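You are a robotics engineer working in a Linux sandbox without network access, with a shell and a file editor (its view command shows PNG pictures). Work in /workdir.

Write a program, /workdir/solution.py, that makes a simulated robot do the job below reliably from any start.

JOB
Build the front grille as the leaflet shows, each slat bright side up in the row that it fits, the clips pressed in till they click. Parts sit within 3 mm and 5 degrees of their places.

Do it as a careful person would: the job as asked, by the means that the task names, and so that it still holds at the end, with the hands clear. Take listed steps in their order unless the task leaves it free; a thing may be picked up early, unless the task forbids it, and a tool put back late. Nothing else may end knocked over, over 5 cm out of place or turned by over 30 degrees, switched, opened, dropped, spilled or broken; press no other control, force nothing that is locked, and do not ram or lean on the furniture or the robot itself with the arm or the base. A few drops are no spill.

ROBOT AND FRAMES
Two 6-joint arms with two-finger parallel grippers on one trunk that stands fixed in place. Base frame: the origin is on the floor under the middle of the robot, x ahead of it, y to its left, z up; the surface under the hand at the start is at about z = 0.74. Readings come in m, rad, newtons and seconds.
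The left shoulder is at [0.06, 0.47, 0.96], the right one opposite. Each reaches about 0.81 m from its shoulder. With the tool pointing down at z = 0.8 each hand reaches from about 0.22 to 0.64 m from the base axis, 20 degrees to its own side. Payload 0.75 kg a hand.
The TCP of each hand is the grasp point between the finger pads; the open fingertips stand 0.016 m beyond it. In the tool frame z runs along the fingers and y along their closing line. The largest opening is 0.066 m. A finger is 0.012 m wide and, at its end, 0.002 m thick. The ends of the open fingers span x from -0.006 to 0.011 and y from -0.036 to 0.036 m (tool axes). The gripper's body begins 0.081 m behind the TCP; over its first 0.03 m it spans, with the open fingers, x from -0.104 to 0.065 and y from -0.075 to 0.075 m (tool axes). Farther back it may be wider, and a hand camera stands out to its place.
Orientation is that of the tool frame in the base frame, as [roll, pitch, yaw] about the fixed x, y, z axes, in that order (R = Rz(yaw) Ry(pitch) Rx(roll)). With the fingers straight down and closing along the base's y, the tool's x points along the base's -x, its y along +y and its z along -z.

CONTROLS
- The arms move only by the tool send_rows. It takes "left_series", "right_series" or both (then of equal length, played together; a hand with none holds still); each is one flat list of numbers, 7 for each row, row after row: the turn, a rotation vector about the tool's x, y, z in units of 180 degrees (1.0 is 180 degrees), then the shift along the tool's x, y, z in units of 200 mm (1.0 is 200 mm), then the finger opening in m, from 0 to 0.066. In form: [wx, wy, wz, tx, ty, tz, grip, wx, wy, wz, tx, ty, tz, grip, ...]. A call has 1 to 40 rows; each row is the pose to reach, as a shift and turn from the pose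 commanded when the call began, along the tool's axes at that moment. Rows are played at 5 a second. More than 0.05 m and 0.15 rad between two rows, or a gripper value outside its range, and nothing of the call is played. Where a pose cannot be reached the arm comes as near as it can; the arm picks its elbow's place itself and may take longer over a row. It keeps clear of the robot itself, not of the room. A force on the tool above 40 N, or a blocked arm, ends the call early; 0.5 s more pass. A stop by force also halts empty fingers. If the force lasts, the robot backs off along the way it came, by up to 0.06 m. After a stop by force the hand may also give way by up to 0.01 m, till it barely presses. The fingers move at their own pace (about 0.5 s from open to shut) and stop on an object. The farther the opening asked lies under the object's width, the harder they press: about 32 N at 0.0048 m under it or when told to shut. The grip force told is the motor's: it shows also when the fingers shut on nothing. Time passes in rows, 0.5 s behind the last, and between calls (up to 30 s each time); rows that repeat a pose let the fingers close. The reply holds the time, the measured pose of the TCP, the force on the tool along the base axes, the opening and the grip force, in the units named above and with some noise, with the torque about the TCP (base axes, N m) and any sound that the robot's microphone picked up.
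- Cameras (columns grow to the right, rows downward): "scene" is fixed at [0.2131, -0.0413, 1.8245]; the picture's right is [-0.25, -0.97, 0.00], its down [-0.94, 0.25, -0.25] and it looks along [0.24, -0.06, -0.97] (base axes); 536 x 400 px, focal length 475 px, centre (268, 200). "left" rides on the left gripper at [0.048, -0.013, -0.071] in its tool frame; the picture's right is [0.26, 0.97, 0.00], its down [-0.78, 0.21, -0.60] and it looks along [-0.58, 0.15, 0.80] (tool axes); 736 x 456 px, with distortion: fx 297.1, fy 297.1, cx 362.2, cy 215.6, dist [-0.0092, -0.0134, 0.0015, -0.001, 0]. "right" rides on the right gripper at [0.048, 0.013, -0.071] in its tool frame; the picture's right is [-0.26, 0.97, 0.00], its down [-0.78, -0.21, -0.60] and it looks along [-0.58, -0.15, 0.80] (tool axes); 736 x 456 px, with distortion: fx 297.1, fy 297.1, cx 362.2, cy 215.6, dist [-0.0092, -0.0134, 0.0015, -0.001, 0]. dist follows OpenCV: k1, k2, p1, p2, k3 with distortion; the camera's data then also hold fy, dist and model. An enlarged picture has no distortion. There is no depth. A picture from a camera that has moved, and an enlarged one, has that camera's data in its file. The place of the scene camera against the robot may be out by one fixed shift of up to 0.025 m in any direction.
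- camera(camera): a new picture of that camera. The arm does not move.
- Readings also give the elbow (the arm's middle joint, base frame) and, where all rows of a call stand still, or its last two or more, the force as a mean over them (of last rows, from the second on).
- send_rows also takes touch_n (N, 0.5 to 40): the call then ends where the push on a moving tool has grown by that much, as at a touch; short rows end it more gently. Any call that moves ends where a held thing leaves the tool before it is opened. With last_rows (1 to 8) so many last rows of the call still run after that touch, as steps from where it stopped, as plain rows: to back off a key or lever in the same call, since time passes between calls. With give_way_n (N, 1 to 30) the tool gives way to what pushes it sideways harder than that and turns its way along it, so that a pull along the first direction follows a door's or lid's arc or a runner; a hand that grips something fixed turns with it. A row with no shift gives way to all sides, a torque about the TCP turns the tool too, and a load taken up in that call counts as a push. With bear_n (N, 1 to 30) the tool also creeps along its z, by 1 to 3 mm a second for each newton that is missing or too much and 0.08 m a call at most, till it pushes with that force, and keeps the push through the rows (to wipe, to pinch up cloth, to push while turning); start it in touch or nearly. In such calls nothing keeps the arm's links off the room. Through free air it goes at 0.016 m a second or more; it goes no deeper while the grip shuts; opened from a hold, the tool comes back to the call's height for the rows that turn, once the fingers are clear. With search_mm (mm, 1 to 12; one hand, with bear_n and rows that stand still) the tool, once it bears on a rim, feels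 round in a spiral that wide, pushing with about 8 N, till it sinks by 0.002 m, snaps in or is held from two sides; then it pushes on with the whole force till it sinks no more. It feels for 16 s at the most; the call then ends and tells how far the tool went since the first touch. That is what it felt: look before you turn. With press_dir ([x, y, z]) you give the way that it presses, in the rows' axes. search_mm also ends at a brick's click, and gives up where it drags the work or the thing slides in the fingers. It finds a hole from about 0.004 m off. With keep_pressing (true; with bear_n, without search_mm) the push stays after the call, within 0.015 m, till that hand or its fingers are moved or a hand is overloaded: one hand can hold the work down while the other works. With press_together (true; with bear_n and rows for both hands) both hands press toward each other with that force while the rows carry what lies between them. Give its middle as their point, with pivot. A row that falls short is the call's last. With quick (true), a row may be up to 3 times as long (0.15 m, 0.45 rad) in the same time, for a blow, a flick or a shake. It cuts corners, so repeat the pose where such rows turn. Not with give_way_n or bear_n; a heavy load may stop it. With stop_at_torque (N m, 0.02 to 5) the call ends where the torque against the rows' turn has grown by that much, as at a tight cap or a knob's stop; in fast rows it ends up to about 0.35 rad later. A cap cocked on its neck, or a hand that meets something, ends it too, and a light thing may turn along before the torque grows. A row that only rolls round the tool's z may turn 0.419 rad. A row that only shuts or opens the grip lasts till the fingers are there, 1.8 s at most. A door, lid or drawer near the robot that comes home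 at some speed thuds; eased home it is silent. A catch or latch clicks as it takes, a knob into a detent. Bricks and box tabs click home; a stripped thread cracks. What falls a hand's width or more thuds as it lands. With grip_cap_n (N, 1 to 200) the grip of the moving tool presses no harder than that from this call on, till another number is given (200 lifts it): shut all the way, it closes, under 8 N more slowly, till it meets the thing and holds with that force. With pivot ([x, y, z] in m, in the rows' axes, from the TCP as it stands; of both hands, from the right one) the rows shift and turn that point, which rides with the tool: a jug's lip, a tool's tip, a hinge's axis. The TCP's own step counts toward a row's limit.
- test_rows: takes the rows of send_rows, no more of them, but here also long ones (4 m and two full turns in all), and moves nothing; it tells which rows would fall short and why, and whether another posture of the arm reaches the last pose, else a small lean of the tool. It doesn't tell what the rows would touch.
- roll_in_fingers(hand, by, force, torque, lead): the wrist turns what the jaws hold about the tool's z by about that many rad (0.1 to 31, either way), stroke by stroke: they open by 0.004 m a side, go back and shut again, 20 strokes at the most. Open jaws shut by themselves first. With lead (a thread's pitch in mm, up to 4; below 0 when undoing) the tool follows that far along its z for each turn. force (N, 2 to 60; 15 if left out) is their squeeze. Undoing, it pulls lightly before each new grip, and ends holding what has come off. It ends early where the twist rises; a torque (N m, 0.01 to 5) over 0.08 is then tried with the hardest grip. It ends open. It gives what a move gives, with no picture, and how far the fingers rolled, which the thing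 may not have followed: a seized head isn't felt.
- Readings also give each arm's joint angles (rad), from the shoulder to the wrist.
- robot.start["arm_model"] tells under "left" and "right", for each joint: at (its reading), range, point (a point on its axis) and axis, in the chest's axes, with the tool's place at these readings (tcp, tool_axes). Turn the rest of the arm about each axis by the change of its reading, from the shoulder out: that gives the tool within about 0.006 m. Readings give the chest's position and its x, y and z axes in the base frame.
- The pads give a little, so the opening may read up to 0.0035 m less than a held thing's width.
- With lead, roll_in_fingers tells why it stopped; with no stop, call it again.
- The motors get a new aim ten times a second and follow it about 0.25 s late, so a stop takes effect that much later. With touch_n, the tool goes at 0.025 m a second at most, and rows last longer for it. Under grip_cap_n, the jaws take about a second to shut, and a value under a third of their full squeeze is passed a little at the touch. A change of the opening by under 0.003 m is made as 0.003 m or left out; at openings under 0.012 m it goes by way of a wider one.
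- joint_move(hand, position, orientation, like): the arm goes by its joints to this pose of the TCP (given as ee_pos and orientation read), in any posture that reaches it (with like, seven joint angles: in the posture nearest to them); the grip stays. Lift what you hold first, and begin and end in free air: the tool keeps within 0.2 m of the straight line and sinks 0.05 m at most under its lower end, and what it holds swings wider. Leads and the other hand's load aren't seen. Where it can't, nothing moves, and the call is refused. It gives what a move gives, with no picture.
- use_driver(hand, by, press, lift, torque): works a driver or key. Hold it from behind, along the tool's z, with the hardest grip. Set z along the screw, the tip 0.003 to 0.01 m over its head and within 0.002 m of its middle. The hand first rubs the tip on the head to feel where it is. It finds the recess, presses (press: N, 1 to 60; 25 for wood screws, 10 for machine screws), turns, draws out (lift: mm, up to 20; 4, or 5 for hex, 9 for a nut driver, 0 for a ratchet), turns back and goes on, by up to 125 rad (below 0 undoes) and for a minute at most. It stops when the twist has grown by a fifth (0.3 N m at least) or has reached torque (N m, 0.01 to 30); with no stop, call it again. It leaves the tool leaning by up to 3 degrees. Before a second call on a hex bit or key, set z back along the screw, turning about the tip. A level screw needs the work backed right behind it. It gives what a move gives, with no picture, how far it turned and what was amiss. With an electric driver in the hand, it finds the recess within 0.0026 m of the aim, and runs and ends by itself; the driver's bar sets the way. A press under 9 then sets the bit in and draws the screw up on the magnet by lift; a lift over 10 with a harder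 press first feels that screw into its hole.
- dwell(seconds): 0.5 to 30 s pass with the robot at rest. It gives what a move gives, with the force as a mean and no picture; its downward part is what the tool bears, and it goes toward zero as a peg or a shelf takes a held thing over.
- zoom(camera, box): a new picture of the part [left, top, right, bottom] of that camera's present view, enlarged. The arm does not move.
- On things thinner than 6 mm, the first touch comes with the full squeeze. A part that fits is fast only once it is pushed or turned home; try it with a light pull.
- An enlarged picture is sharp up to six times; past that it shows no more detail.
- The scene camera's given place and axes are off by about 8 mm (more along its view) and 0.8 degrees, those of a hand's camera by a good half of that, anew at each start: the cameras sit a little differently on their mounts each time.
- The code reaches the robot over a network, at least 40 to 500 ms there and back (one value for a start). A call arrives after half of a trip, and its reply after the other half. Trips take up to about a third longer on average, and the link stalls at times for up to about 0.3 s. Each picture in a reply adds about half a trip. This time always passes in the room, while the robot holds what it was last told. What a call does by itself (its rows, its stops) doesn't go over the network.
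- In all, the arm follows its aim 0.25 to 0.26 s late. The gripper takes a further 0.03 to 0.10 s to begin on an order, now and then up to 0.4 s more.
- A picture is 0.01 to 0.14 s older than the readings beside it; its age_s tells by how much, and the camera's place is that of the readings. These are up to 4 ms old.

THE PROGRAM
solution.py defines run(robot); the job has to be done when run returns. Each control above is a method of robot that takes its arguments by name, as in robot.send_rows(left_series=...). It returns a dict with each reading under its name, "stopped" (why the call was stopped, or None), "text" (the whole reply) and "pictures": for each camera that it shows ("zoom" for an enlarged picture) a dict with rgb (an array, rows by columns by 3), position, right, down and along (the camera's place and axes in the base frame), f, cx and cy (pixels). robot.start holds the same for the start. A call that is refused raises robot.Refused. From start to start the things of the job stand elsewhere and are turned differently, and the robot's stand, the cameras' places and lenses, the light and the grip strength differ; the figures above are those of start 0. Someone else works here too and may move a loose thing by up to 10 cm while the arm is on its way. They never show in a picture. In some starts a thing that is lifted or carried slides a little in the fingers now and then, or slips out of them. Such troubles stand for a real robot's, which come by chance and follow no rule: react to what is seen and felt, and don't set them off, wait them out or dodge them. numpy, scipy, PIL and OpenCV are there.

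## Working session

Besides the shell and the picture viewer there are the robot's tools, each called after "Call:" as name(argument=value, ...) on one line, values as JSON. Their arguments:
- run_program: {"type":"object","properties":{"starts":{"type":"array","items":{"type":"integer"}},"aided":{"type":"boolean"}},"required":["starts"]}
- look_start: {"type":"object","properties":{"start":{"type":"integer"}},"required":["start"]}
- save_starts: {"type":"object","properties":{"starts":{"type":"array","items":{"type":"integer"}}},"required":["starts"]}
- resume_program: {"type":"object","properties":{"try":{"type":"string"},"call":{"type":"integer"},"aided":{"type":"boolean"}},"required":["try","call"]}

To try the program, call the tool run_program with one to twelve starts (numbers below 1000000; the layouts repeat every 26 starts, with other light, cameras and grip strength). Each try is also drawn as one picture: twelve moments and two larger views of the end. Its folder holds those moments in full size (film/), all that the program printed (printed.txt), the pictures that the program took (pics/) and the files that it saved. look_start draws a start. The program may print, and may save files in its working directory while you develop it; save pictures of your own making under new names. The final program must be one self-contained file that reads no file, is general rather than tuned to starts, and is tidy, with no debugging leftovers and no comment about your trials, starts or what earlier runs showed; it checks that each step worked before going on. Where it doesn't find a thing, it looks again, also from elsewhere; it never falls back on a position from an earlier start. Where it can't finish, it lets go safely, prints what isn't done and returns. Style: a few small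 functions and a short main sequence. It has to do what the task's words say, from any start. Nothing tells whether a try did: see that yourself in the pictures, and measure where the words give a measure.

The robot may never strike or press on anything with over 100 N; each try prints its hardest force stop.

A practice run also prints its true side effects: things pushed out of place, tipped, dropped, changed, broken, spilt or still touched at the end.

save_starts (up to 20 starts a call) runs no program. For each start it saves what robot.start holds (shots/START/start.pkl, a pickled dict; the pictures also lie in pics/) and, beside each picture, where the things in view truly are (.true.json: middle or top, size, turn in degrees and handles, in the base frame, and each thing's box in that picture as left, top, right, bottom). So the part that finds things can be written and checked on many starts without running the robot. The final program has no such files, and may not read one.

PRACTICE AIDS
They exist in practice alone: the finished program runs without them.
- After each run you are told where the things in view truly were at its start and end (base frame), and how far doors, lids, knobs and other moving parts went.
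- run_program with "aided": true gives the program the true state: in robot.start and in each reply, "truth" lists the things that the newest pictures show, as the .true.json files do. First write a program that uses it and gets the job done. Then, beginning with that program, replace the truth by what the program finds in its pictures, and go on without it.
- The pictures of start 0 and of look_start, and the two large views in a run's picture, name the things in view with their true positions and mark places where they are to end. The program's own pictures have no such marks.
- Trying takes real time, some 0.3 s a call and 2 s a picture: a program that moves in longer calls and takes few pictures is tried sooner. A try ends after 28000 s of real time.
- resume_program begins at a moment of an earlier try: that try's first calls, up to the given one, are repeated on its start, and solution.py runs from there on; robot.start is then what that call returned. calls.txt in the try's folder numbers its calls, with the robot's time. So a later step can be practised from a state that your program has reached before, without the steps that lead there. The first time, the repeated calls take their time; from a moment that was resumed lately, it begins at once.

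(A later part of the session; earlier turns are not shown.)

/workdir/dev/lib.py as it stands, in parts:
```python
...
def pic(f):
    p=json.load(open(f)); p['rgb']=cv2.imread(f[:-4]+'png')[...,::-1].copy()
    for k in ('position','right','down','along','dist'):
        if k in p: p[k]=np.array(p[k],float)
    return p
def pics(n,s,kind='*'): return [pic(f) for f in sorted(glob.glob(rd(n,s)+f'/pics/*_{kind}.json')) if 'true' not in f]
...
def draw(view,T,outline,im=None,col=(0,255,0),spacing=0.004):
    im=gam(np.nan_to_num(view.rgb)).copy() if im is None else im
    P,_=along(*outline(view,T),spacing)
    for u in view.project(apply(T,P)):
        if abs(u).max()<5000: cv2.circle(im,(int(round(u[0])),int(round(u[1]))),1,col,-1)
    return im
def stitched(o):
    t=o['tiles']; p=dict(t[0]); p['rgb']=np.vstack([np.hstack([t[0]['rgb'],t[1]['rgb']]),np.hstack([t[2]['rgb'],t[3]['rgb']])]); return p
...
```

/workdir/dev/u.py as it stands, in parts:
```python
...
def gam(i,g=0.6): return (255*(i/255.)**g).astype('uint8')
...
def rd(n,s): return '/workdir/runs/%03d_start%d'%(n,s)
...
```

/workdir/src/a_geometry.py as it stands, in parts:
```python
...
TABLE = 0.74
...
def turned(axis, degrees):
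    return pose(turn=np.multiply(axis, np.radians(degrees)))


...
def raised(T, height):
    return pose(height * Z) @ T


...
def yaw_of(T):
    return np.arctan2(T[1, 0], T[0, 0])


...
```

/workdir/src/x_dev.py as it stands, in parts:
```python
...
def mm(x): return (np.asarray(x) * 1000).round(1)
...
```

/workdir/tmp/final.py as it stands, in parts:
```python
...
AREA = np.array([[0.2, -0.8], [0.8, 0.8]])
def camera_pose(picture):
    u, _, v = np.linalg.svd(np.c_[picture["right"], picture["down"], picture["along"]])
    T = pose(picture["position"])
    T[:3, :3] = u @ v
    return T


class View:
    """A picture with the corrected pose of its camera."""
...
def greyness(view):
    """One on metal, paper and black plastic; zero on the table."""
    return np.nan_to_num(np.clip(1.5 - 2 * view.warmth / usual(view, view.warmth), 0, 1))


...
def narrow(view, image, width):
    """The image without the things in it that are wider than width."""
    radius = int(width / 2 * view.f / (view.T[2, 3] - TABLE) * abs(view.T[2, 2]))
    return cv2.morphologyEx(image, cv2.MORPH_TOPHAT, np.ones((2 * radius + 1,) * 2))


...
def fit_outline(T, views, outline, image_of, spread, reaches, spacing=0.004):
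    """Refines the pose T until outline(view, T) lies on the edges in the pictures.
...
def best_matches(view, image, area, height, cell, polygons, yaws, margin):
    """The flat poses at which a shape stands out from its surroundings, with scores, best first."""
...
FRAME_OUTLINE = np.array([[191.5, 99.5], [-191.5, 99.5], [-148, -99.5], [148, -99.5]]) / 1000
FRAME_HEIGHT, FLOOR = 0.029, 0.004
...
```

```bash
cd /workdir/dev && cat ../runs/057_start101[56]/log.txt && cat > m44.py <<'E'
from lib import *
def first_scene(n,s):
    t=[pic(f) for f in sorted(glob.glob(rd(n,s)+'/pics/*zoom*.json')) if 'true' not in f][:4]
    p=stitched({'tiles':t}); return View(p,camera_pose(pics(n,s,'scene')[0]))
if __name__=='__main__':
    ims=[]
    for s in (1015,1016):
        v=first_scene(57,s); im=gam(v.rgb).copy()
        blots = best_matches(v, narrow(v, greyness(v), 0.3), AREA, TABLE + FRAME_HEIGHT / 2, 0.004,[FRAME_OUTLINE], range(0, 360, 3), 0.012)
        for sc,T in itertools.islice(blots,4):
            for spin in (0,180):
                F,share=fit_outline(raised(T,-FRAME_HEIGHT/2)@turned(Z,spin),[v],frame_edges,off_frame,[0.01, 0.01, 0.03, 0.01, 0.01, 0.05],(14,6,3,3))
                print(s,round(sc,2),mm(F[:3,3]),round(np.degrees(yaw_of(F))),round(share,2))
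            draw(v,T,frame_edges,im)
        ims.append(np.hstack([cv2.resize(im,(700,520)),cv2.resize(np.uint8(np.dstack([255*narrow(v,greyness(v),0.3)]*3)),(700,520))]))
    cv2.imwrite('/workdir/tmp/m.png',np.vstack(ims)[...,::-1])
E
python3 m44.py
```

```text
6 frame moved [-51.1 426.2   0.    0.    0.   27.4]
6 things 0.51 [0. 0. 0.] [0.74 0.84 0.34]
6 TROUBLE the left hand cannot look at the frame 
6 things 0.95 [ 0. -0.  0.] [0.76 1.04 0.32]
6 TROUBLE the left hand cannot look at the frame 
1015 0.71 [ 401.3 -146.3  811.3] -92 0.65
1015 0.71 [ 438.7 -159.5  771.4] 82 0.24
1015 0.42 [ 783.4 -227.8  638.3] -96 0.12
1015 0.42 [ 728.5 -225.3  736.4] 84 0.14
1015 0.33 [ 464.1 -598.5  709.9] -94 0.95
1015 0.33 [ 433.6 -582.   732.6] 86 0.3
1015 0.31 [440.1 161.4 740.9] -1 0.29
1015 0.31 [436.  161.8 750.5] 179 0.27
1016 0.61 [393.6 -99.2 806.8] -85 0.64
1016 0.61 [388.6 -91.4 814.5] 95 0.37
1016 0.39 [521.3 244.8 685.1] 0 0.14
1016 0.39 [512.7 238.4 708.9] 175 0.15
1016 0.33 [ 449.4 -545.5  729.1] 125 0.95
1016 0.33 [ 451.3 -548.4  729.8] -55 0.59
1016 0.29 [821.4 -13.3 700.3] 118 0.12
1016 0.29 [784.6   6.9 739.3] -73 0.09
```

View /workdir/tmp/m.png

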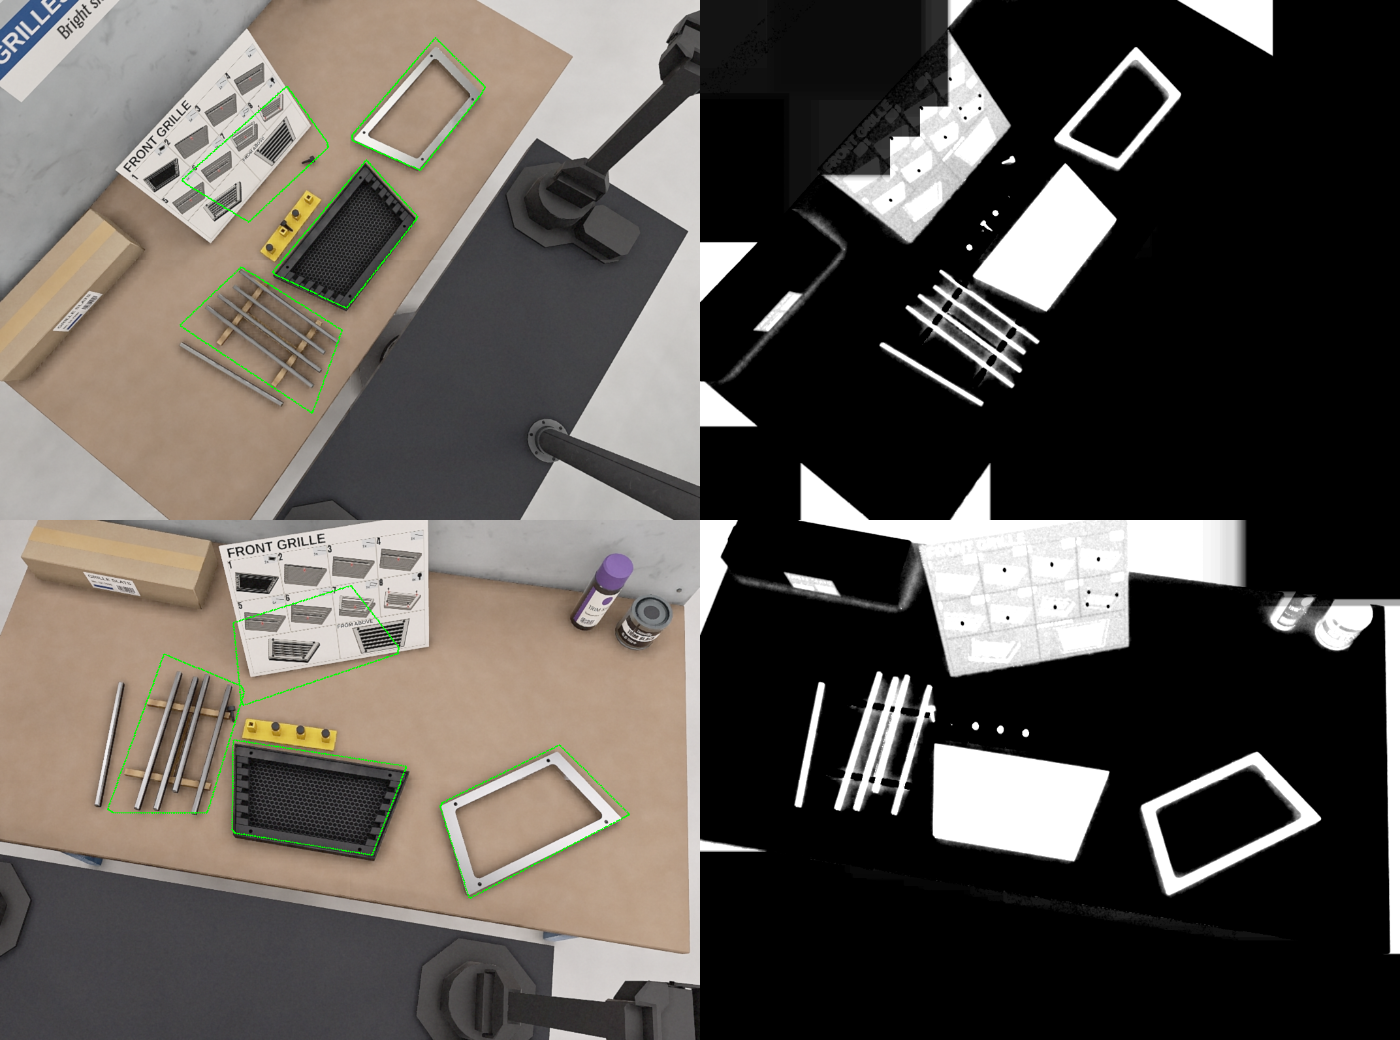

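```bash
cd /workdir && ls src dev && wc -l src/* && cat mk.sh && cat src/a_geometry.py src/b_view.py
```

```text
dev:
aims.py
base0.py
c1.py
c2.py
c3.py
c4.py
c5.py
c6.py
c7.py
cal.pkl
cal2.pkl
cal3.pkl
cam0.py
d32.pkl
drops.py
e1.py
e2.py
e3.py
e4.py
e5.py
e6.py
e7.py
e8.py
e9.py
ed.py
final.py
fing0.py
h1.py
h2.py
hard0.pkl
hard1.pkl
kin0.py
kin1.py
kin2.py
lat0.py
lg.sh
lib.py
loc0.py
m1.py
m10.py
m11.py
m12.py
m13.py
m14.py
m15.py
m16.py
m17.py
m18.py
m19.py
m2.py
m20.py
m21.py
m22.py
m23.py
m24.py
m25.py
m26.py
m27.py
m28.py
m29.py
m3.py
m30.py
m31.py
m32.py
m33.py
m34.py
m35.py
m36.py
m37.py
m38.py
m39.py
m4.py
m40.py
m41.py
m42.py
m43.py
m44.py
m5.py
m6.py
m7.py
m8.py
m9.py
mkres.py
p1.py
p2.py
p3.py
p4.py
p5.py
p6.py
q1.py
q10.py
q11.py
q2.py
q3.py
q4.py
q5.py
q6.py
q7.py
q8.py
q9.py
r1.py
r2.py
r3.py
r4.py
r5.py
real.py
s0.py
s1.py
s10.py
s2.py
s3.py
s4.py
s5.py
s6.py
s7.py
s8.py
s9.py
sm.py
t1.py
t2.py
t3.py
u.py
v1.py
v2.py

src:
a_geometry.py
b_view.py
c_arm.py
d_calibrate.py
e_parts.py
f_bench.py
g_plan.py
h_hands.py
i_job.py
x_clips.py
x_dev.py
x_drop.py
x_full.py
x_hand.py
x_jam.py
x_look.py
x_noise.py
x_rec.py
x_rec1.py
x_rep.py
x_res.py
x_scene.py
x_side.py
x_slat.py
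x_sur.py
x_survey.py
x_wig.py
   127 src/a_geometry.py
   182 src/b_view.py
   190 src/c_arm.py
   173 src/d_calibrate.py
   246 src/e_parts.py
   225 src/f_bench.py
   172 src/g_plan.py
   183 src/h_hands.py
   352 src/i_job.py
    10 src/x_clips.py
    35 src/x_dev.py
    37 src/x_drop.py
     8 src/x_full.py
    12 src/x_hand.py
    17 src/x_jam.py
    15 src/x_look.py
    50 src/x_noise.py
     5 src/x_rec.py
     9 src/x_rec1.py
    24 src/x_rep.py
    22 src/x_res.py
     4 src/x_scene.py
     8 src/x_side.py
    52 src/x_slat.py
    69 src/x_sur.py
    34 src/x_survey.py
    14 src/x_wig.py
  2275 total
#!/bin/bash
cd /workdir/src; cat [a-w]_*.py x_dev.py x_$1.py > ../solution.py; python3 -c "import ast;ast.parse(open('../solution.py').read())"
"""Builds the front grille: five slats, the surround and four push clips.

The arms calibrate themselves on the frame's honeycomb. Parts are found with the scene
camera, measured with the hand cameras, and looked at again after every step.
Poses are 4x4 matrices; lengths are in metres.
"""
import collections
import contextlib
import copy
import heapq
import itertools
from functools import lru_cache, partial

import cv2
import numpy as np
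from numpy.linalg import inv, norm
from scipy.optimize import least_squares, minimize
from scipy.spatial import ConvexHull, cKDTree
from scipy.spatial.transform import Rotation

TABLE = 0.74
X, Y, Z = np.eye(3)


class Trouble(Exception):
    """A step did not go as planned."""


# ---------------------------------------------------------------- geometry

def pose(position=(0, 0, 0), turn=(0, 0, 0)):
    T = np.eye(4)
    T[:3, :3] = cv2.Rodrigues(np.array(turn, float))[0]
    T[:3, 3] = position
    return T


def turned(axis, degrees):
    return pose(turn=np.multiply(axis, np.radians(degrees)))


def turn_of(T):
    return cv2.Rodrigues(np.ascontiguousarray(T[:3, :3]))[0].ravel()


def apply(T, points):
    return np.asarray(points) @ T[:3, :3].T + T[:3, 3]


def stepped(T, step):
    """T shifted by step[:3] and turned about its own origin by step[3:], in world axes."""
    return pose(T[:3, 3] + step[:3], step[3:]) @ pose(-T[:3, 3]) @ T


def step_to(A, B):
    return np.r_[B[:3, 3] - A[:3, 3], turn_of(B @ inv(A))]


def raised(T, height):
    return pose(height * Z) @ T


def unit(vector):
    return vector / norm(vector, axis=-1, keepdims=True)


def axes_along(position, way):
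    """The pose whose x axis points that way and whose y axis is level."""
    T, level = pose(position), unit(np.cross(Z, way))
    T[:3, :3] = np.c_[unit(way), level, np.cross(unit(way), level)]
    return T


def yaw_of(T):
    return np.arctan2(T[1, 0], T[0, 0])


def prism(corners, low, high):
    return np.array([[x, y, z] for z in (low, high) for x, y in corners])


def rectangle(half_x, half_y):
    return np.array([[1, 1], [-1, 1], [-1, -1], [1, -1]]) * [half_x, half_y]


def box(low, high):
    return np.array(list(itertools.product(*zip(low, high))), float)


def circle(radius, count=16):
    angles = np.arange(count) * 2 * np.pi / count
    return radius * np.c_[np.cos(angles), np.sin(angles)]


def along(starts, ends, spacing):
    """Evenly spaced points on segments, and each point's direction."""
    points, ways = [], []
    for a, b in zip(starts, ends):
        count = max(1, round(norm(b - a) / spacing))
        points.append(a + np.outer((np.arange(count) + 0.5) / count, b - a))
        ways.append(np.tile(unit(b - a), (count, 1)))
    return np.vstack(points), np.vstack(ways)


class Body:
    """Convex solids, each given by its corners."""

    def __init__(self, solids):
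        self.solids = solids
        hulls = [ConvexHull(corners) for corners in solids]
        self.planes = [np.unique(hull.equations.round(7), axis=0) for hull in hulls]
        edges = [hull.points[sorted(pair)] for hull in hulls for face in hull.simplices
                 for pair in itertools.combinations(face, 2)]
        points = [np.linspace(a, b, 2 + min(20, int(norm(b - a) / 0.006))) for a, b in edges]
        self.points = np.unique(np.vstack(points).round(6), axis=0)
        self.middle = (self.points.min(axis=0) + self.points.max(axis=0)) / 2
        self.radius = norm(self.points - self.middle, axis=1).max()

    def distance(self, points):
        return min((planes[:, :3] @ points.T + planes[:, 3:]).max(axis=0).min() for planes in self.planes)


def gap(a, A, b, B):
    """How far the body a at the pose A is from b at B; below zero where they overlap."""
    T = inv(B) @ A
    apart = norm(apply(T, a.middle) - b.middle) - a.radius - b.radius
    return apart if apart > 0.03 else min(b.distance(apply(T, a.points)), a.distance(apply(inv(T), b.points)))
# ---------------------------------------------------------------- pictures

AREA = np.array([[0.2, -0.8], [0.8, 0.8]])


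def camera_pose(picture):
    u, _, v = np.linalg.svd(np.c_[picture["right"], picture["down"], picture["along"]])
    T = pose(picture["position"])
    T[:3, :3] = u @ v
    return T


class View:
    """A picture with the corrected pose of its camera."""

    def __init__(self, picture, T):
        self.T, self.f = T, picture["f"]
        self.centre = np.array([picture["cx"], picture["cy"]]) - 0.5
        self.dist = picture.get("dist", np.zeros(5))
        self.rgb = cv2.GaussianBlur(picture["rgb"].astype(np.float32), (0, 0), 0.6)
        self.light = self.rgb.mean(axis=2)
        self.warmth = self.rgb[..., 0] - self.rgb[..., 2]

    def project(self, points):
        x, y, z = np.moveaxis(apply(inv(self.T), points), -1, 0)
        z = np.maximum(z, 1e-6)
        x, y = x / z, y / z
        k1, k2, p1, p2, _ = self.dist
        r2 = np.minimum(x * x + y * y, 3)
        k = 1 + k1 * r2 + k2 * r2 * r2
        bent = [x * k + 2 * p1 * x * y + p2 * (r2 + 2 * x * x),
                y * k + 2 * p2 * x * y + p1 * (r2 + 2 * y * y)]
        return np.stack(bent, axis=-1) * self.f + self.centre

    def sample(self, image, pixels):
        """The image at a two-dimensional array of pixels; NaN outside the picture."""
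        pixels = np.clip(pixels, -9, 9999).astype(np.float32)
        return cv2.remap(image, pixels, None, cv2.INTER_LINEAR, borderValue=(np.nan,) * 3)

    def without(self, T, solids, margin, keep=False):
        """A copy in which convex solids at T are blanked out, but for the pixels to keep."""
        mask = np.zeros(self.light.shape, np.uint8)
        for corners in solids:
            points = apply(T, along(*silhouette(self, T, [corners]), 0.002)[0])
            pixels = self.project(points[apply(inv(self.T), points)[:, 2] > 0.004])
            if len(pixels):
                cv2.fillConvexPoly(mask, cv2.convexHull(np.int32(pixels)), 1)
        mask = cv2.dilate(mask, np.ones((2 * margin + 1,) * 2)) > keep
        view = copy.copy(self)
        view.rgb = np.where(mask[..., None], np.float32(np.nan), self.rgb)
        view.light, view.warmth = view.rgb.mean(axis=2), view.rgb[..., 0] - view.rgb[..., 2]
        return view


def changes(view, earlier):
    """The pixels in which two pictures of a fixed camera differ."""
    ratio = cv2.GaussianBlur(np.log((view.light + 15) / (earlier.light + 15)), (0, 0), 1.5)
    return cv2.dilate(np.uint8(abs(ratio - np.median(ratio)) > 0.2), np.ones((3, 3)))


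def usual(view, image):
    """The image's value on the bare table."""
    top = view.sample(np.dstack([image, view.warmth / (view.light + 20)]), view.project(grid(*AREA, TABLE, 0.005)))
    return np.median(top[..., 0][top[..., 1] > 0.12])


def greyness(view):
    """One on metal, paper and black plastic; zero on the table."""
    return np.nan_to_num(np.clip(1.5 - 2 * view.warmth / usual(view, view.warmth), 0, 1))


def blackness(view):
    return np.clip(2.5 - 4 * view.rgb[..., 0] / usual(view, view.rgb[..., 0]), 0, 1)


def duskiness(view):
    """One on a clip's shade, which is lighter than the honeycomb and darker than the slats."""
    shade = view.rgb[..., 0] / usual(view, view.rgb[..., 0])
    return np.minimum(shade / 0.04 - 0.75, 3 - shade / 0.15).clip(0, 1)


def yellowness(view):
    return np.nan_to_num(view.warmth / (view.rgb[..., 0] + 20))


def narrow(view, image, width):
    """The image without the things in it that are wider than width."""
    radius = int(width / 2 * view.f / (view.T[2, 3] - TABLE) * abs(view.T[2, 2]))
    return cv2.morphologyEx(image, cv2.MORPH_TOPHAT, np.ones((2 * radius + 1,) * 2))


def grid(low, high, height, cell):
    xs, ys = np.meshgrid(np.arange(low[0], high[0], cell), np.arange(low[1], high[1], cell))
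    return np.dstack([xs, ys, np.full(xs.shape, height)])


def silhouette(view, T, solids):
    """The outlines of convex solids as segments that have the outside on their left."""
    starts, ends = [], []
    for corners in solids:
        seen = apply(inv(view.T) @ T, corners)
        flat = (seen[:, :2] / np.maximum(seen[:, 2:], 0.005)).astype(np.float32)
        hull = cv2.convexHull(flat, returnPoints=False).ravel()
        starts += list(corners[hull])
        ends += list(corners[np.roll(hull, -1)])
    return starts, ends


def find_edges(view, image, points, ways, reach):
    """Where the image rises most steeply outward, near each point of an outline."""
    pixels = view.project(points)
    ahead = unit(view.project(points + 1e-4 * ways) - pixels + 1e-9)
    outward = ahead[:, ::-1] * [1, -1]
    offsets = np.arange(-reach - 1, reach + 1.1, 0.5)
    lines = pixels[:, None] + offsets[:, None] * outward[:, None]
    profile = sum(view.sample(image, lines + k * ahead[:, None]) for k in (-1, 0, 1)) / 3
    rise = np.nan_to_num(profile[:, 4:] - profile[:, :-4])
    peak = np.clip(rise.argmax(axis=1), 1, rise.shape[1] - 2)
    before, best, after = (rise[np.arange(len(peak)), peak + k] for k in (-1, 0, 1))
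    fine = np.clip(0.25 * (after - before) / np.maximum(2 * best - before - after, 1e-6), -0.5, 0.5)
    return pixels + (offsets[peak + 2] + fine)[:, None] * outward, outward, best


def fit_outline(T, views, outline, image_of, spread, reaches, spacing=0.004):
    """Refines the pose T until outline(view, T) lies on the edges in the pictures.

    spread is the uncertainty of T in its own axes. Returns the pose and the share of the
    visible outline that is borne out.
    """
    step, spread = np.zeros(6), np.asarray(spread, float) + 1e-9
    images = [image_of(view) for view in views]

    def at(step):
        return T @ pose(step[:3] * spread[:3], step[3:] * spread[3:])

    def misses(step):
        return np.concatenate([((view.project(apply(at(step), points)) - found) * outward).sum(axis=1)
                               for view, points, found, outward in matches])

    for reach in reaches:
        matches, visible, now = [], 0, at(step)
        for view, image in zip(views, images):
            points, ways = along(*outline(view, now), spacing)
            seen = np.isfinite(view.sample(image, view.project(apply(now, points))[None])[0])
            found, outward, rise = find_edges(view, image, apply(now, points), ways @ now[:3, :3].T, reach)
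            good = seen & (rise > max(4, 0.35 * np.percentile(rise, 90)))
            matches.append((view, points[good], found[good], outward[good]))
            visible += seen.sum()
        step = least_squares(lambda s: np.r_[misses(s), s], step, loss="cauchy",
                             f_scale=max(0.7, reach / 5)).x
    return at(step), (np.abs(misses(step)) < 1.2).sum() / max(visible, 12)


def shows(view, T, solids):
    """Whether the view leaves little doubt against grey solids being at T."""
    cores = [apply(T, (corners + corners.mean(axis=0)) / 2) for corners in solids]
    tops = np.vstack([core[core[:, 2] > core[:, 2].mean()] for core in cores])
    grey = view.sample(greyness(view) + 0 * view.light, view.project(tops)[None])
    return (grey < 0.5).sum() <= 0.3 * np.isfinite(grey).sum()


def best_matches(view, image, area, height, cell, polygons, yaws, margin):
    """The flat poses at which a shape stands out from its surroundings, with scores, best first."""
    def stamp(canvas, T, corner):
        corners = [np.int32(16 * (p @ T[:2, :2].T + T[:2, 3] - corner) / cell) for p in polygons]
        for polygon in corners:
            cv2.fillPoly(canvas, [polygon], 1, shift=4)
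        return canvas, cv2.dilate(canvas, np.ones((2 * round(margin / cell) + 1,) * 2))

    top = np.nan_to_num(view.sample(image, view.project(grid(*area, height, cell))))
    radius = int((max(norm(p, axis=1).max() for p in polygons) + margin) / cell) + 2
    best, best_yaw = np.full(top.shape, -1.0), np.zeros(top.shape)
    for yaw in yaws:
        shape, wider = stamp(np.zeros((2 * radius + 1,) * 2, np.uint8), turned(Z, yaw), -radius * cell)
        kernel = shape / shape.sum() - (wider - shape) / (wider - shape).sum()
        score = cv2.filter2D(top, -1, kernel, borderType=cv2.BORDER_CONSTANT)
        best_yaw[score > best], best = yaw, np.maximum(best, score)
    while True:
        row, column = np.unravel_index(best.argmax(), best.shape)
        T = pose([*(area[0] + cell * np.array([column, row])), height]) @ turned(Z, best_yaw[row, column])
        yield best[row, column], T
        best[stamp(np.zeros(top.shape, np.uint8), T, area[0])[1] > 0] = best[row, column] = -1
```

```bash
cd /workdir && cat src/c_arm.py src/d_calibrate.py
```

```text
# ---------------------------------------------------------------- arms

UPPER_ARM, FOREARM, HAND = np.array([0.05955, 0, 0.3]), 0.3, 0.199744
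LOW = np.array([-2.0, -1.7, 0.5, -2.9, 0.25, -2.95])
HIGH = np.array([2.0, 1.2, 2.3, 2.9, 1.9, 2.95])
LEEWAY = np.array([0.1, 0.015, 0.25, 0.08, 0.1, 0.06])
DOWN = turned(Y, 180)
OPEN, SHUT = 0.066, 0.003
FINGER = np.array([[15.7, -1.5, 8.3, 2.2], [-10, -10.7, 13.5, 13.3],
                   [-30, -18, 22, 24], [-74, -33, 34, 31]]) / 1000
FINGER_SIDE = np.array([[-1.5, 15.7], [8.3, 15.7], [17.3, -30], [7.8, -30], [2.1, -1.6], [-8.4, -30], [-18.9, -30]]) / 1000


def finger_solids(width):
    """Each finger as convex pieces between its cross-sections (z, x from, x to, thickness)."""
    rings = [[[x, width / 2 + y, z] for x in (near, far) for y in (0, thick)] for z, near, far, thick in FINGER]
    return [np.array(a + b) * [1, side, 1] for a, b in zip(rings, rings[1:]) for side in (1, -1)]


def forward(shoulder, q):
    T = pose(shoulder, q[0] * Z) @ pose(turn=q[1] * Y) @ pose(UPPER_ARM, (q[2] - np.pi / 2) * Y)
    T = T @ pose(FOREARM * X, q[3] * X) @ pose(turn=q[4] * Y) @ pose(turn=q[5] * X)
    return T @ pose(HAND * X, np.pi / 2 * Y)


def inverse(shoulder, T):
    """Joint angles with the elbow up and the wrist bent down; None if out of reach."""
    x, y, z = T[:3, 3] - HAND * T[:3, 2] - shoulder
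    upper, span, kink = norm(UPPER_ARM), norm([x, y, z]), np.arctan2(UPPER_ARM[0], UPPER_ARM[2])
    if not 0.1 < span < upper + FOREARM - 1e-5:
        return None
    lift = np.arccos((upper ** 2 + span ** 2 - FOREARM ** 2) / (2 * upper * span))
    bend = np.arccos((upper ** 2 + FOREARM ** 2 - span ** 2) / (2 * upper * FOREARM))
    q = [np.arctan2(y, x), np.arctan2(np.hypot(x, y), z) - lift - kink, np.pi - bend + kink]
    M = pose(turn=(np.pi / 2 - q[1] - q[2]) * Y) @ pose(turn=-q[0] * Z) @ T
    wrist = [np.arctan2(M[1, 2], -M[2, 2]), np.arccos(M[0, 2]), np.arctan2(M[0, 1], -M[0, 0])]
    return np.array(q + wrist)


class Arm:
    """One arm. Poses are true ones; joint angles are those that the motors read."""

    def __init__(self, robot, side):
        self.robot, self.side = robot, side
        self.shoulder = np.array([0.06, 0.47 if side == "left" else -0.47, 0.96])
        self.base, self.offsets, self.tip = np.eye(4), np.zeros(6), np.eye(4)
        self.clicks = 0
        self.take(robot.start)
        self.given_mount = inv(self.read) @ camera_pose(robot.start["pictures"][side])
        self.mount = self.given_mount
        self.grip, self.load, self.grasp = OPEN, None, None
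        self.way, self.error = np.zeros(6), np.zeros(6)
        self.parked = np.array([1.5 * np.sign(self.shoulder[1]), 0.3, 1.2, 0, 1.5, 0])
        self.aim, self.goal, self.lost = None, self.q, True

    def take(self, reply):
        self.reply = reply
        turn = Rotation.from_euler("xyz", reply[self.side + "_orientation"]).as_rotvec()
        self.read = pose(reply[self.side + "_ee_pos"], turn)
        self.q = inverse(self.shoulder, self.read)
        self.width = reply[self.side + "_grip_width"]
        self.clicks += "snap" in str(reply.get("heard"))

    def tool(self, q=None):
        return self.base @ forward(self.shoulder, (self.q if q is None else q) + self.offsets) @ self.tip

    def solve(self, T, leeway=0):
        q = inverse(self.shoulder, inv(self.base) @ T @ inv(self.tip))
        if q is None:
            return None
        q = q - self.offsets
        return q if (q > LOW - leeway).all() and (q < HIGH + leeway).all() else None

    def command(self, q):
        """The pose to command so that sag and friction leave the joints at q."""
        reach = norm((forward(self.shoulder, q)[:3, 3] - self.shoulder)[:2])
        sag = np.array([0, 0.038, 0.019, 0, 0.004, 0]) * reach
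        friction = np.array([0.005, 0.026 * reach, 0.007, 0.002, 0.003, 0.004])
        return forward(self.shoulder, q - sag + friction * self.way - self.error)

    def jump(self, q):
        """Goes to q by the joints, which also makes the commanded pose known."""
        self.way, self.error = np.zeros(6), np.zeros(6)
        aim, mirror = self.command(q), -1 if self.side == "left" else 1
        self.take(self.robot.joint_move(
            hand=self.side, position=aim[:3, 3].tolist(),
            orientation=Rotation.from_matrix(aim[:3, :3]).as_euler("xyz").tolist(),
            like=(np.insert(q, 2, 0) * [mirror, 1, 1, 1, mirror, 1, mirror]).tolist()))
        self.aim, self.goal, self.lost = aim, q, False

    def send(self, aims, **options):
        """Plays commanded poses; tells whether all of them were played."""
        rows, last = [], self.aim
        for aim in aims:
            step = step_to(last, aim)
            count = int(max(norm(step[:3]) / 0.048, norm(step[3:]) / 0.145)) + 1
            rows += [stepped(last, step * (k + 1) / count) for k in range(count)]
            last = aim
        for first in range(0, len(rows), 40):
            moves = [inv(self.aim) @ row for row in rows[first:first + 40]]
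            series = [[*turn_of(move) / np.pi, *move[:3, 3] / 0.2, self.grip] for move in moves]
            self.take(self.robot.send_rows(**{self.side + "_series": np.ravel(series).tolist()},
                                           **options))
            self.aim = self.aim @ moves[-1]
            if self.reply["stopped"]:
                self.aim, self.goal, self.lost = self.read, self.q, True
                return False
        return True

    def follow(self, path, rest=None, **options):
        aims = []
        for q in path:
            self.way = np.clip(self.way + (q - self.goal) / 0.002, -1, 1)
            self.goal = q
            aims.append(self.command(q))
        if rest is not None:
            aims.append(aims[-1])
            self.way = rest
        return self.send(aims + [self.command(self.goal)], **options)

    def swing(self, a, b, pace=0.04):
        """Rows of joint angles from a to b that start and end gently."""
        probes = [self.tool(a + (b - a) * t) for t in np.linspace(0, 1, 9)]
        steps = np.array([step_to(A, B) for A, B in zip(probes, probes[1:])])
        size = np.maximum(norm(steps[:, :3], axis=1), 0.3 * norm(steps[:, 3:], axis=1)).max()
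        count = int(8 * size / pace) + 1
        shares = np.cumsum([0.5] + [1] * (count - 1) + [0.5]) / count
        return [a + (b - a) * share for share in shares]

    def line(self, B, pace):
        """Rows of joint angles for a straight move."""
        A = self.tool(self.goal)
        step = step_to(A, B)
        count = int(max(norm(step[:3]), 0.2 * norm(step[3:])) / pace) + 1
        path = [self.solve(stepped(A, step * (k + 1) / count), LEEWAY) for k in range(count)]
        if any(q is None for q in path):
            raise Trouble("a straight move is out of reach")
        return path

    def slide(self, T, pace=0.006):
        return self.follow(self.line(T, pace))

    def settle(self, T, onward):
        """Comes to rest at T with each joint's friction taken up toward the pose onward; tells whether it got there."""
        q, beyond = self.solve(T, LEEWAY), self.solve(onward, LEEWAY)
        if q is None or beyond is None:
            raise Trouble("a pose is out of reach")
        run_up = np.sign(beyond - q) * [0.010, 0.016, 0.012, 0.012, 0.012, 0.016]
        for count in (1, 2, 3):
            if not self.follow([q - run_up * share for share in (1, 1, 0.7, 0.4, 0.15, 0)], np.clip((beyond - q) / 0.008, -1, 1)):
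                return False
            self.error = self.error + (self.q - q) / count
        LOG('settle', mm(step_to(self.tool(), T)))
        return True

    def close_in(self, target, way):
        """Comes to target() by a smooth move along way, anew if it ends a little off; returns how far off it is."""
        shift = np.zeros(3)
        for count in range(4):
            start = pose(shift - way) @ target()
            if not (self.slide(start) and self.settle(start, pose(way) @ start) and self.slide(pose(shift) @ target(), 0.005)):
                return np.inf
            miss = step_to(self.tool(), target())[:3]
            weighed = norm(miss @ target()[:3, :3] * [1, 0.5, 1])
            LOG('miss', mm(miss), mm(weighed))
            if not 0.0017 + 0.0005 * count < weighed < 0.008:
                break
            shift += np.clip(0.6 * miss, -0.0015, 0.0015)
        return weighed

    def rest(self):
        self.send([self.aim] * 2)

    def set_grip(self, width, **options):
        self.grip = min(width, OPEN)
        return self.send([self.aim] * 2, **options)

    def look(self, window=None):
        if window is None:
            picture = self.robot.camera(camera=self.side)["pictures"][self.side]
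        else:
            picture = self.robot.zoom(camera=self.side, box=list(window))["pictures"]["zoom"]
        view = View(picture, self.tool() @ self.mount)
        view.q, view.width = self.q, self.width
        return view

    def unfingered(self, view):
        return view.without(view.T @ inv(self.mount), finger_solids(view.width), 5)


# ---------------------------------------------------------------- calibration

FRAME_OUTLINE = np.array([[191.5, 99.5], [-191.5, 99.5], [-148, -99.5], [148, -99.5]]) / 1000
FRAME_HEIGHT, FLOOR = 0.029, 0.004
CELL = np.array([0.009715, 0.00865])
FIRST_CELL = -CELL / [2, 3]
GAZE = pose(turn=-0.26 * Y)


def frame_edges(view, T):
    return silhouette(view, T, [prism(FRAME_OUTLINE, 0, FRAME_HEIGHT)])


def nearest_cell(points):
    """The honeycomb's lattice vectors nearest to the given ones."""
    row = np.round(points[..., 1] / CELL[1])
    column = np.round(points[..., 0] / CELL[0] - row / 2) + row / 2
    return np.stack([column, row], axis=-1) * CELL


def find_cells(view, frame, threshold):
    """The middles of the honeycomb's cells in the frame's axes, as the view's pose has them."""
    pixel, half, corner = 0.0005, 12, np.array([-0.2, -0.12])
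    patch = grid([-half * pixel] * 2, [(half + 0.5) * pixel] * 2, 0, pixel)[..., :2]
    sides = np.abs((patch - nearest_cell(patch)) @ circle(1, 6).T).max(axis=2)
    cell = cv2.GaussianBlur(np.float32(np.clip((sides - 0.0039) / pixel, 0, 1)), (0, 0), 1.2)
    floor = view.sample(np.log(view.light + 8), view.project(apply(frame, grid(corner, -corner, FLOOR, pixel))))
    score = cv2.matchTemplate(cv2.GaussianBlur(np.nan_to_num(floor), (0, 0), 0.7), cell, cv2.TM_CCOEFF_NORMED)
    peaks = (score == cv2.dilate(score, np.ones((11, 11)))) & (score > threshold) & (score < 0.999)
    v, u = np.array(np.nonzero(peaks[1:-1, 1:-1])) + 1
    before, after = np.c_[score[v, u - 1], score[v - 1, u]], np.c_[score[v, u + 1], score[v + 1, u]]
    fine = 0.5 * (after - before) / (2 * score[v, u, None] - before - after + 1e-9)
    return corner + (np.c_[u, v] + fine + half) * pixel


def link_cells(cells):
    """The largest patch of neighbouring cells, and where each lies in an exact lattice."""
    steps = nearest_cell(circle(CELL[0], 6))
    gaps, neighbours = cKDTree(cells).query(cells[:, None] + steps)
    best, left = {}, set(range(len(cells)))
    while len(left) > len(best):
        queue = [left.pop()]
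        patch = {queue[0]: np.zeros(2)}
        for i in queue:
            for step, gap, j in zip(steps, gaps[i], neighbours[i]):
                if gap < 0.0022 and j in left:
                    left.remove(j)
                    queue.append(j)
                    patch[j] = patch[i] + step
        best = max(best, patch, key=len)
    seen, exact = cells[list(best)], np.array(list(best.values()))
    return seen, exact + nearest_cell((seen - exact).mean(axis=0) - FIRST_CELL) + FIRST_CELL


def aim_by_honeycomb(view, frame):
    """Corrects the view's pose, up to whole cells; tells whether that worked."""
    def on_floor(cells):
        return apply(frame, np.insert(cells, 2, FLOOR, axis=1))

    def misses(step):
        view.T = stepped(start, step)
        return (view.project(on_floor(exact)) - pixels).ravel()

    for threshold in (0.45, 0.65, 0.7):
        cells = find_cells(view, frame, threshold)
        if len(cells) < 50:
            return False
        seen, exact = link_cells(cells)
        start, pixels = view.T, view.project(on_floor(seen))
        step = least_squares(misses, np.zeros(6), loss="soft_l1", f_scale=0.3, x_scale=0.01).x
        miss = np.median(np.abs(misses(step)))
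    return len(seen) >= 50 and miss < 0.15


def fit_arm(arm, views, level_weight):
    """Fits the joint offsets, the base and the camera's mount to the measured camera poses."""
    spread = np.r_[[0.1] * 6, 0.03, 0.03, 0.01, 0.02, 0.02, 0.04, [0.02] * 6]
    weights = np.r_[level_weight, level_weight, 1, 0.25, 0.25, 0.25] / 0.0002

    def misses(x):
        offsets, base, step = (x * spread).reshape(3, 6)
        arm.offsets, arm.mount = offsets, stepped(arm.given_mount, step)
        arm.base = stepped(pose(arm.shoulder), base) @ pose(-arm.shoulder)
        return np.array([step_to(arm.tool(view.q) @ arm.mount, view.T) * weights for view in views])

    x = least_squares(lambda x: np.r_[misses(x).ravel(), x], np.zeros(18), loss="soft_l1", f_scale=2).x
    return np.abs(misses(x)).max(axis=1)


def finger_edges(view, _):
    """The straight edges of both fingertips that the hand's camera sees against the table."""
    corners = np.array([[7.5, 0, 15.7], [-1.5, 0, 15.7], [-17.8, 4.5, -30], [13.5, 13.25, -10], [8.3, 2.1, 15.7]])
    a = corners / 1000 + (view.width / 2 - 0.0001) * Y
    b = a * [1, -1, 1]
    return [*a[[1, 2, 4]], *b[[0, 1, 3]]], [*a[[0, 1, 3]], *b[[1, 2, 4]]]


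def viewpoints(arm, frame, count, rng):
    """Well spread arm postures from which the hand's camera sees the honeycomb."""
    postures = []
    for _ in range(1500):
        tilt, spin = rng.uniform(-0.65, 0.65, 2), rng.uniform(-np.pi, np.pi)
        middle = apply(frame, [rng.uniform(-0.05, 0.05), 0, 0])
        gaze = pose(middle, [*tilt, 0]) @ pose(rng.uniform(0.2, 0.28) * Z, spin * Z) @ DOWN
        T = gaze @ inv(GAZE) @ pose(-arm.mount[:3, 3])
        q = arm.solve(T)
        if q is not None and norm(tilt) < 0.65 and abs(q[5]) < 2.4 and 0.29 < T[0, 3] < 0.55 and T[2, 3] > TABLE + 0.11:
            postures.append(q)
    if len(postures) < count:
        raise Trouble(f"the {arm.side} hand cannot look at the frame")
    postures = np.array(postures)
    scaled = postures / postures.std(axis=0)
    chosen = [0]
    while len(chosen) < count:
        chosen.append(cKDTree(scaled[chosen]).query(scaled)[0].argmax())
    return sorted(postures[chosen], key=lambda q: q[5])


def count_cells(arm, views, frame):
    """Shifts the views by whole cells till they agree with each other and with the frame's outline."""
    def contrast(shift):
        T, total = pose(frame[:3, :2] @ shift) @ frame, 0
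        for view, (points, ways) in zip(views, outlines):
            rise = find_edges(view, view.light, apply(T, points), ways @ T[:3, :3].T, 1)[2]
            total += np.clip(rise - 15, 0, 25).sum()
        return total

    misses = [step_to(view.T, arm.tool(view.q) @ arm.mount)[:3] @ frame[:3, :2] for view in views]
    for view, miss in zip(views, misses):
        view.T = pose(frame[:3, :2] @ nearest_cell(miss - misses[0] + nearest_cell(misses[0]))) @ view.T
    outlines = [along(*frame_edges(view, frame), 0.01) for view in views]
    shifts = np.unique(nearest_cell(grid([-0.06] * 2, [0.06] * 2, 0, 0.004)).reshape(-1, 2), axis=0)
    shift = max(shifts, key=contrast)
    for view in views:
        view.T = pose(-frame[:3, :2] @ shift) @ view.T


def watch_honeycomb(bench, arm, frame):
    """Views of the honeycomb from many postures, each with its camera's pose worked out."""
    views = []
    for q in viewpoints(arm, frame, 11, np.random.default_rng(0)):
        bench.travel(arm, q)
        arm.rest()
        view = arm.look()
        if aim_by_honeycomb(view, frame):
            views.append(view)
    return views


def calibrate(arm, views, frame):
    """Makes the true pose of the arm's camera known against the frame."""
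    fit_arm(arm, views, 0)
    views = [arm.unfingered(view) for view in views]
    count_cells(arm, views, frame)
    misses = fit_arm(arm, views, 1)
    LOG('calibrated', arm.side, len(views), misses.round(1))
    return np.median(misses) < 4


def find_fingers(bench, arm):
    """Makes the fingers' true place known against the hand's camera."""
    spot = pose([0.42, 1.3 * arm.shoulder[1], TABLE + 0.14]) @ DOWN
    bench.travel(arm, arm.solve(spot))
    views = []
    for width in (0.04, OPEN):
        arm.set_grip(width)
        views.append(arm.look((184, 90, 552, 318)))
        views[-1].T = arm.mount
    fingers, share = fit_outline(np.eye(4), views, finger_edges, lambda view: view.light,
                                 [0.001] * 3 + [0.004, 0.004, 0.05], (20, 8, 3, 3), 0.001)
    LOG('fingers', round(share, 2), mm(step_to(np.eye(4), fingers)))
    if share > 0.5:
        arm.tip, arm.mount = fingers, inv(fingers) @ arm.mount
```

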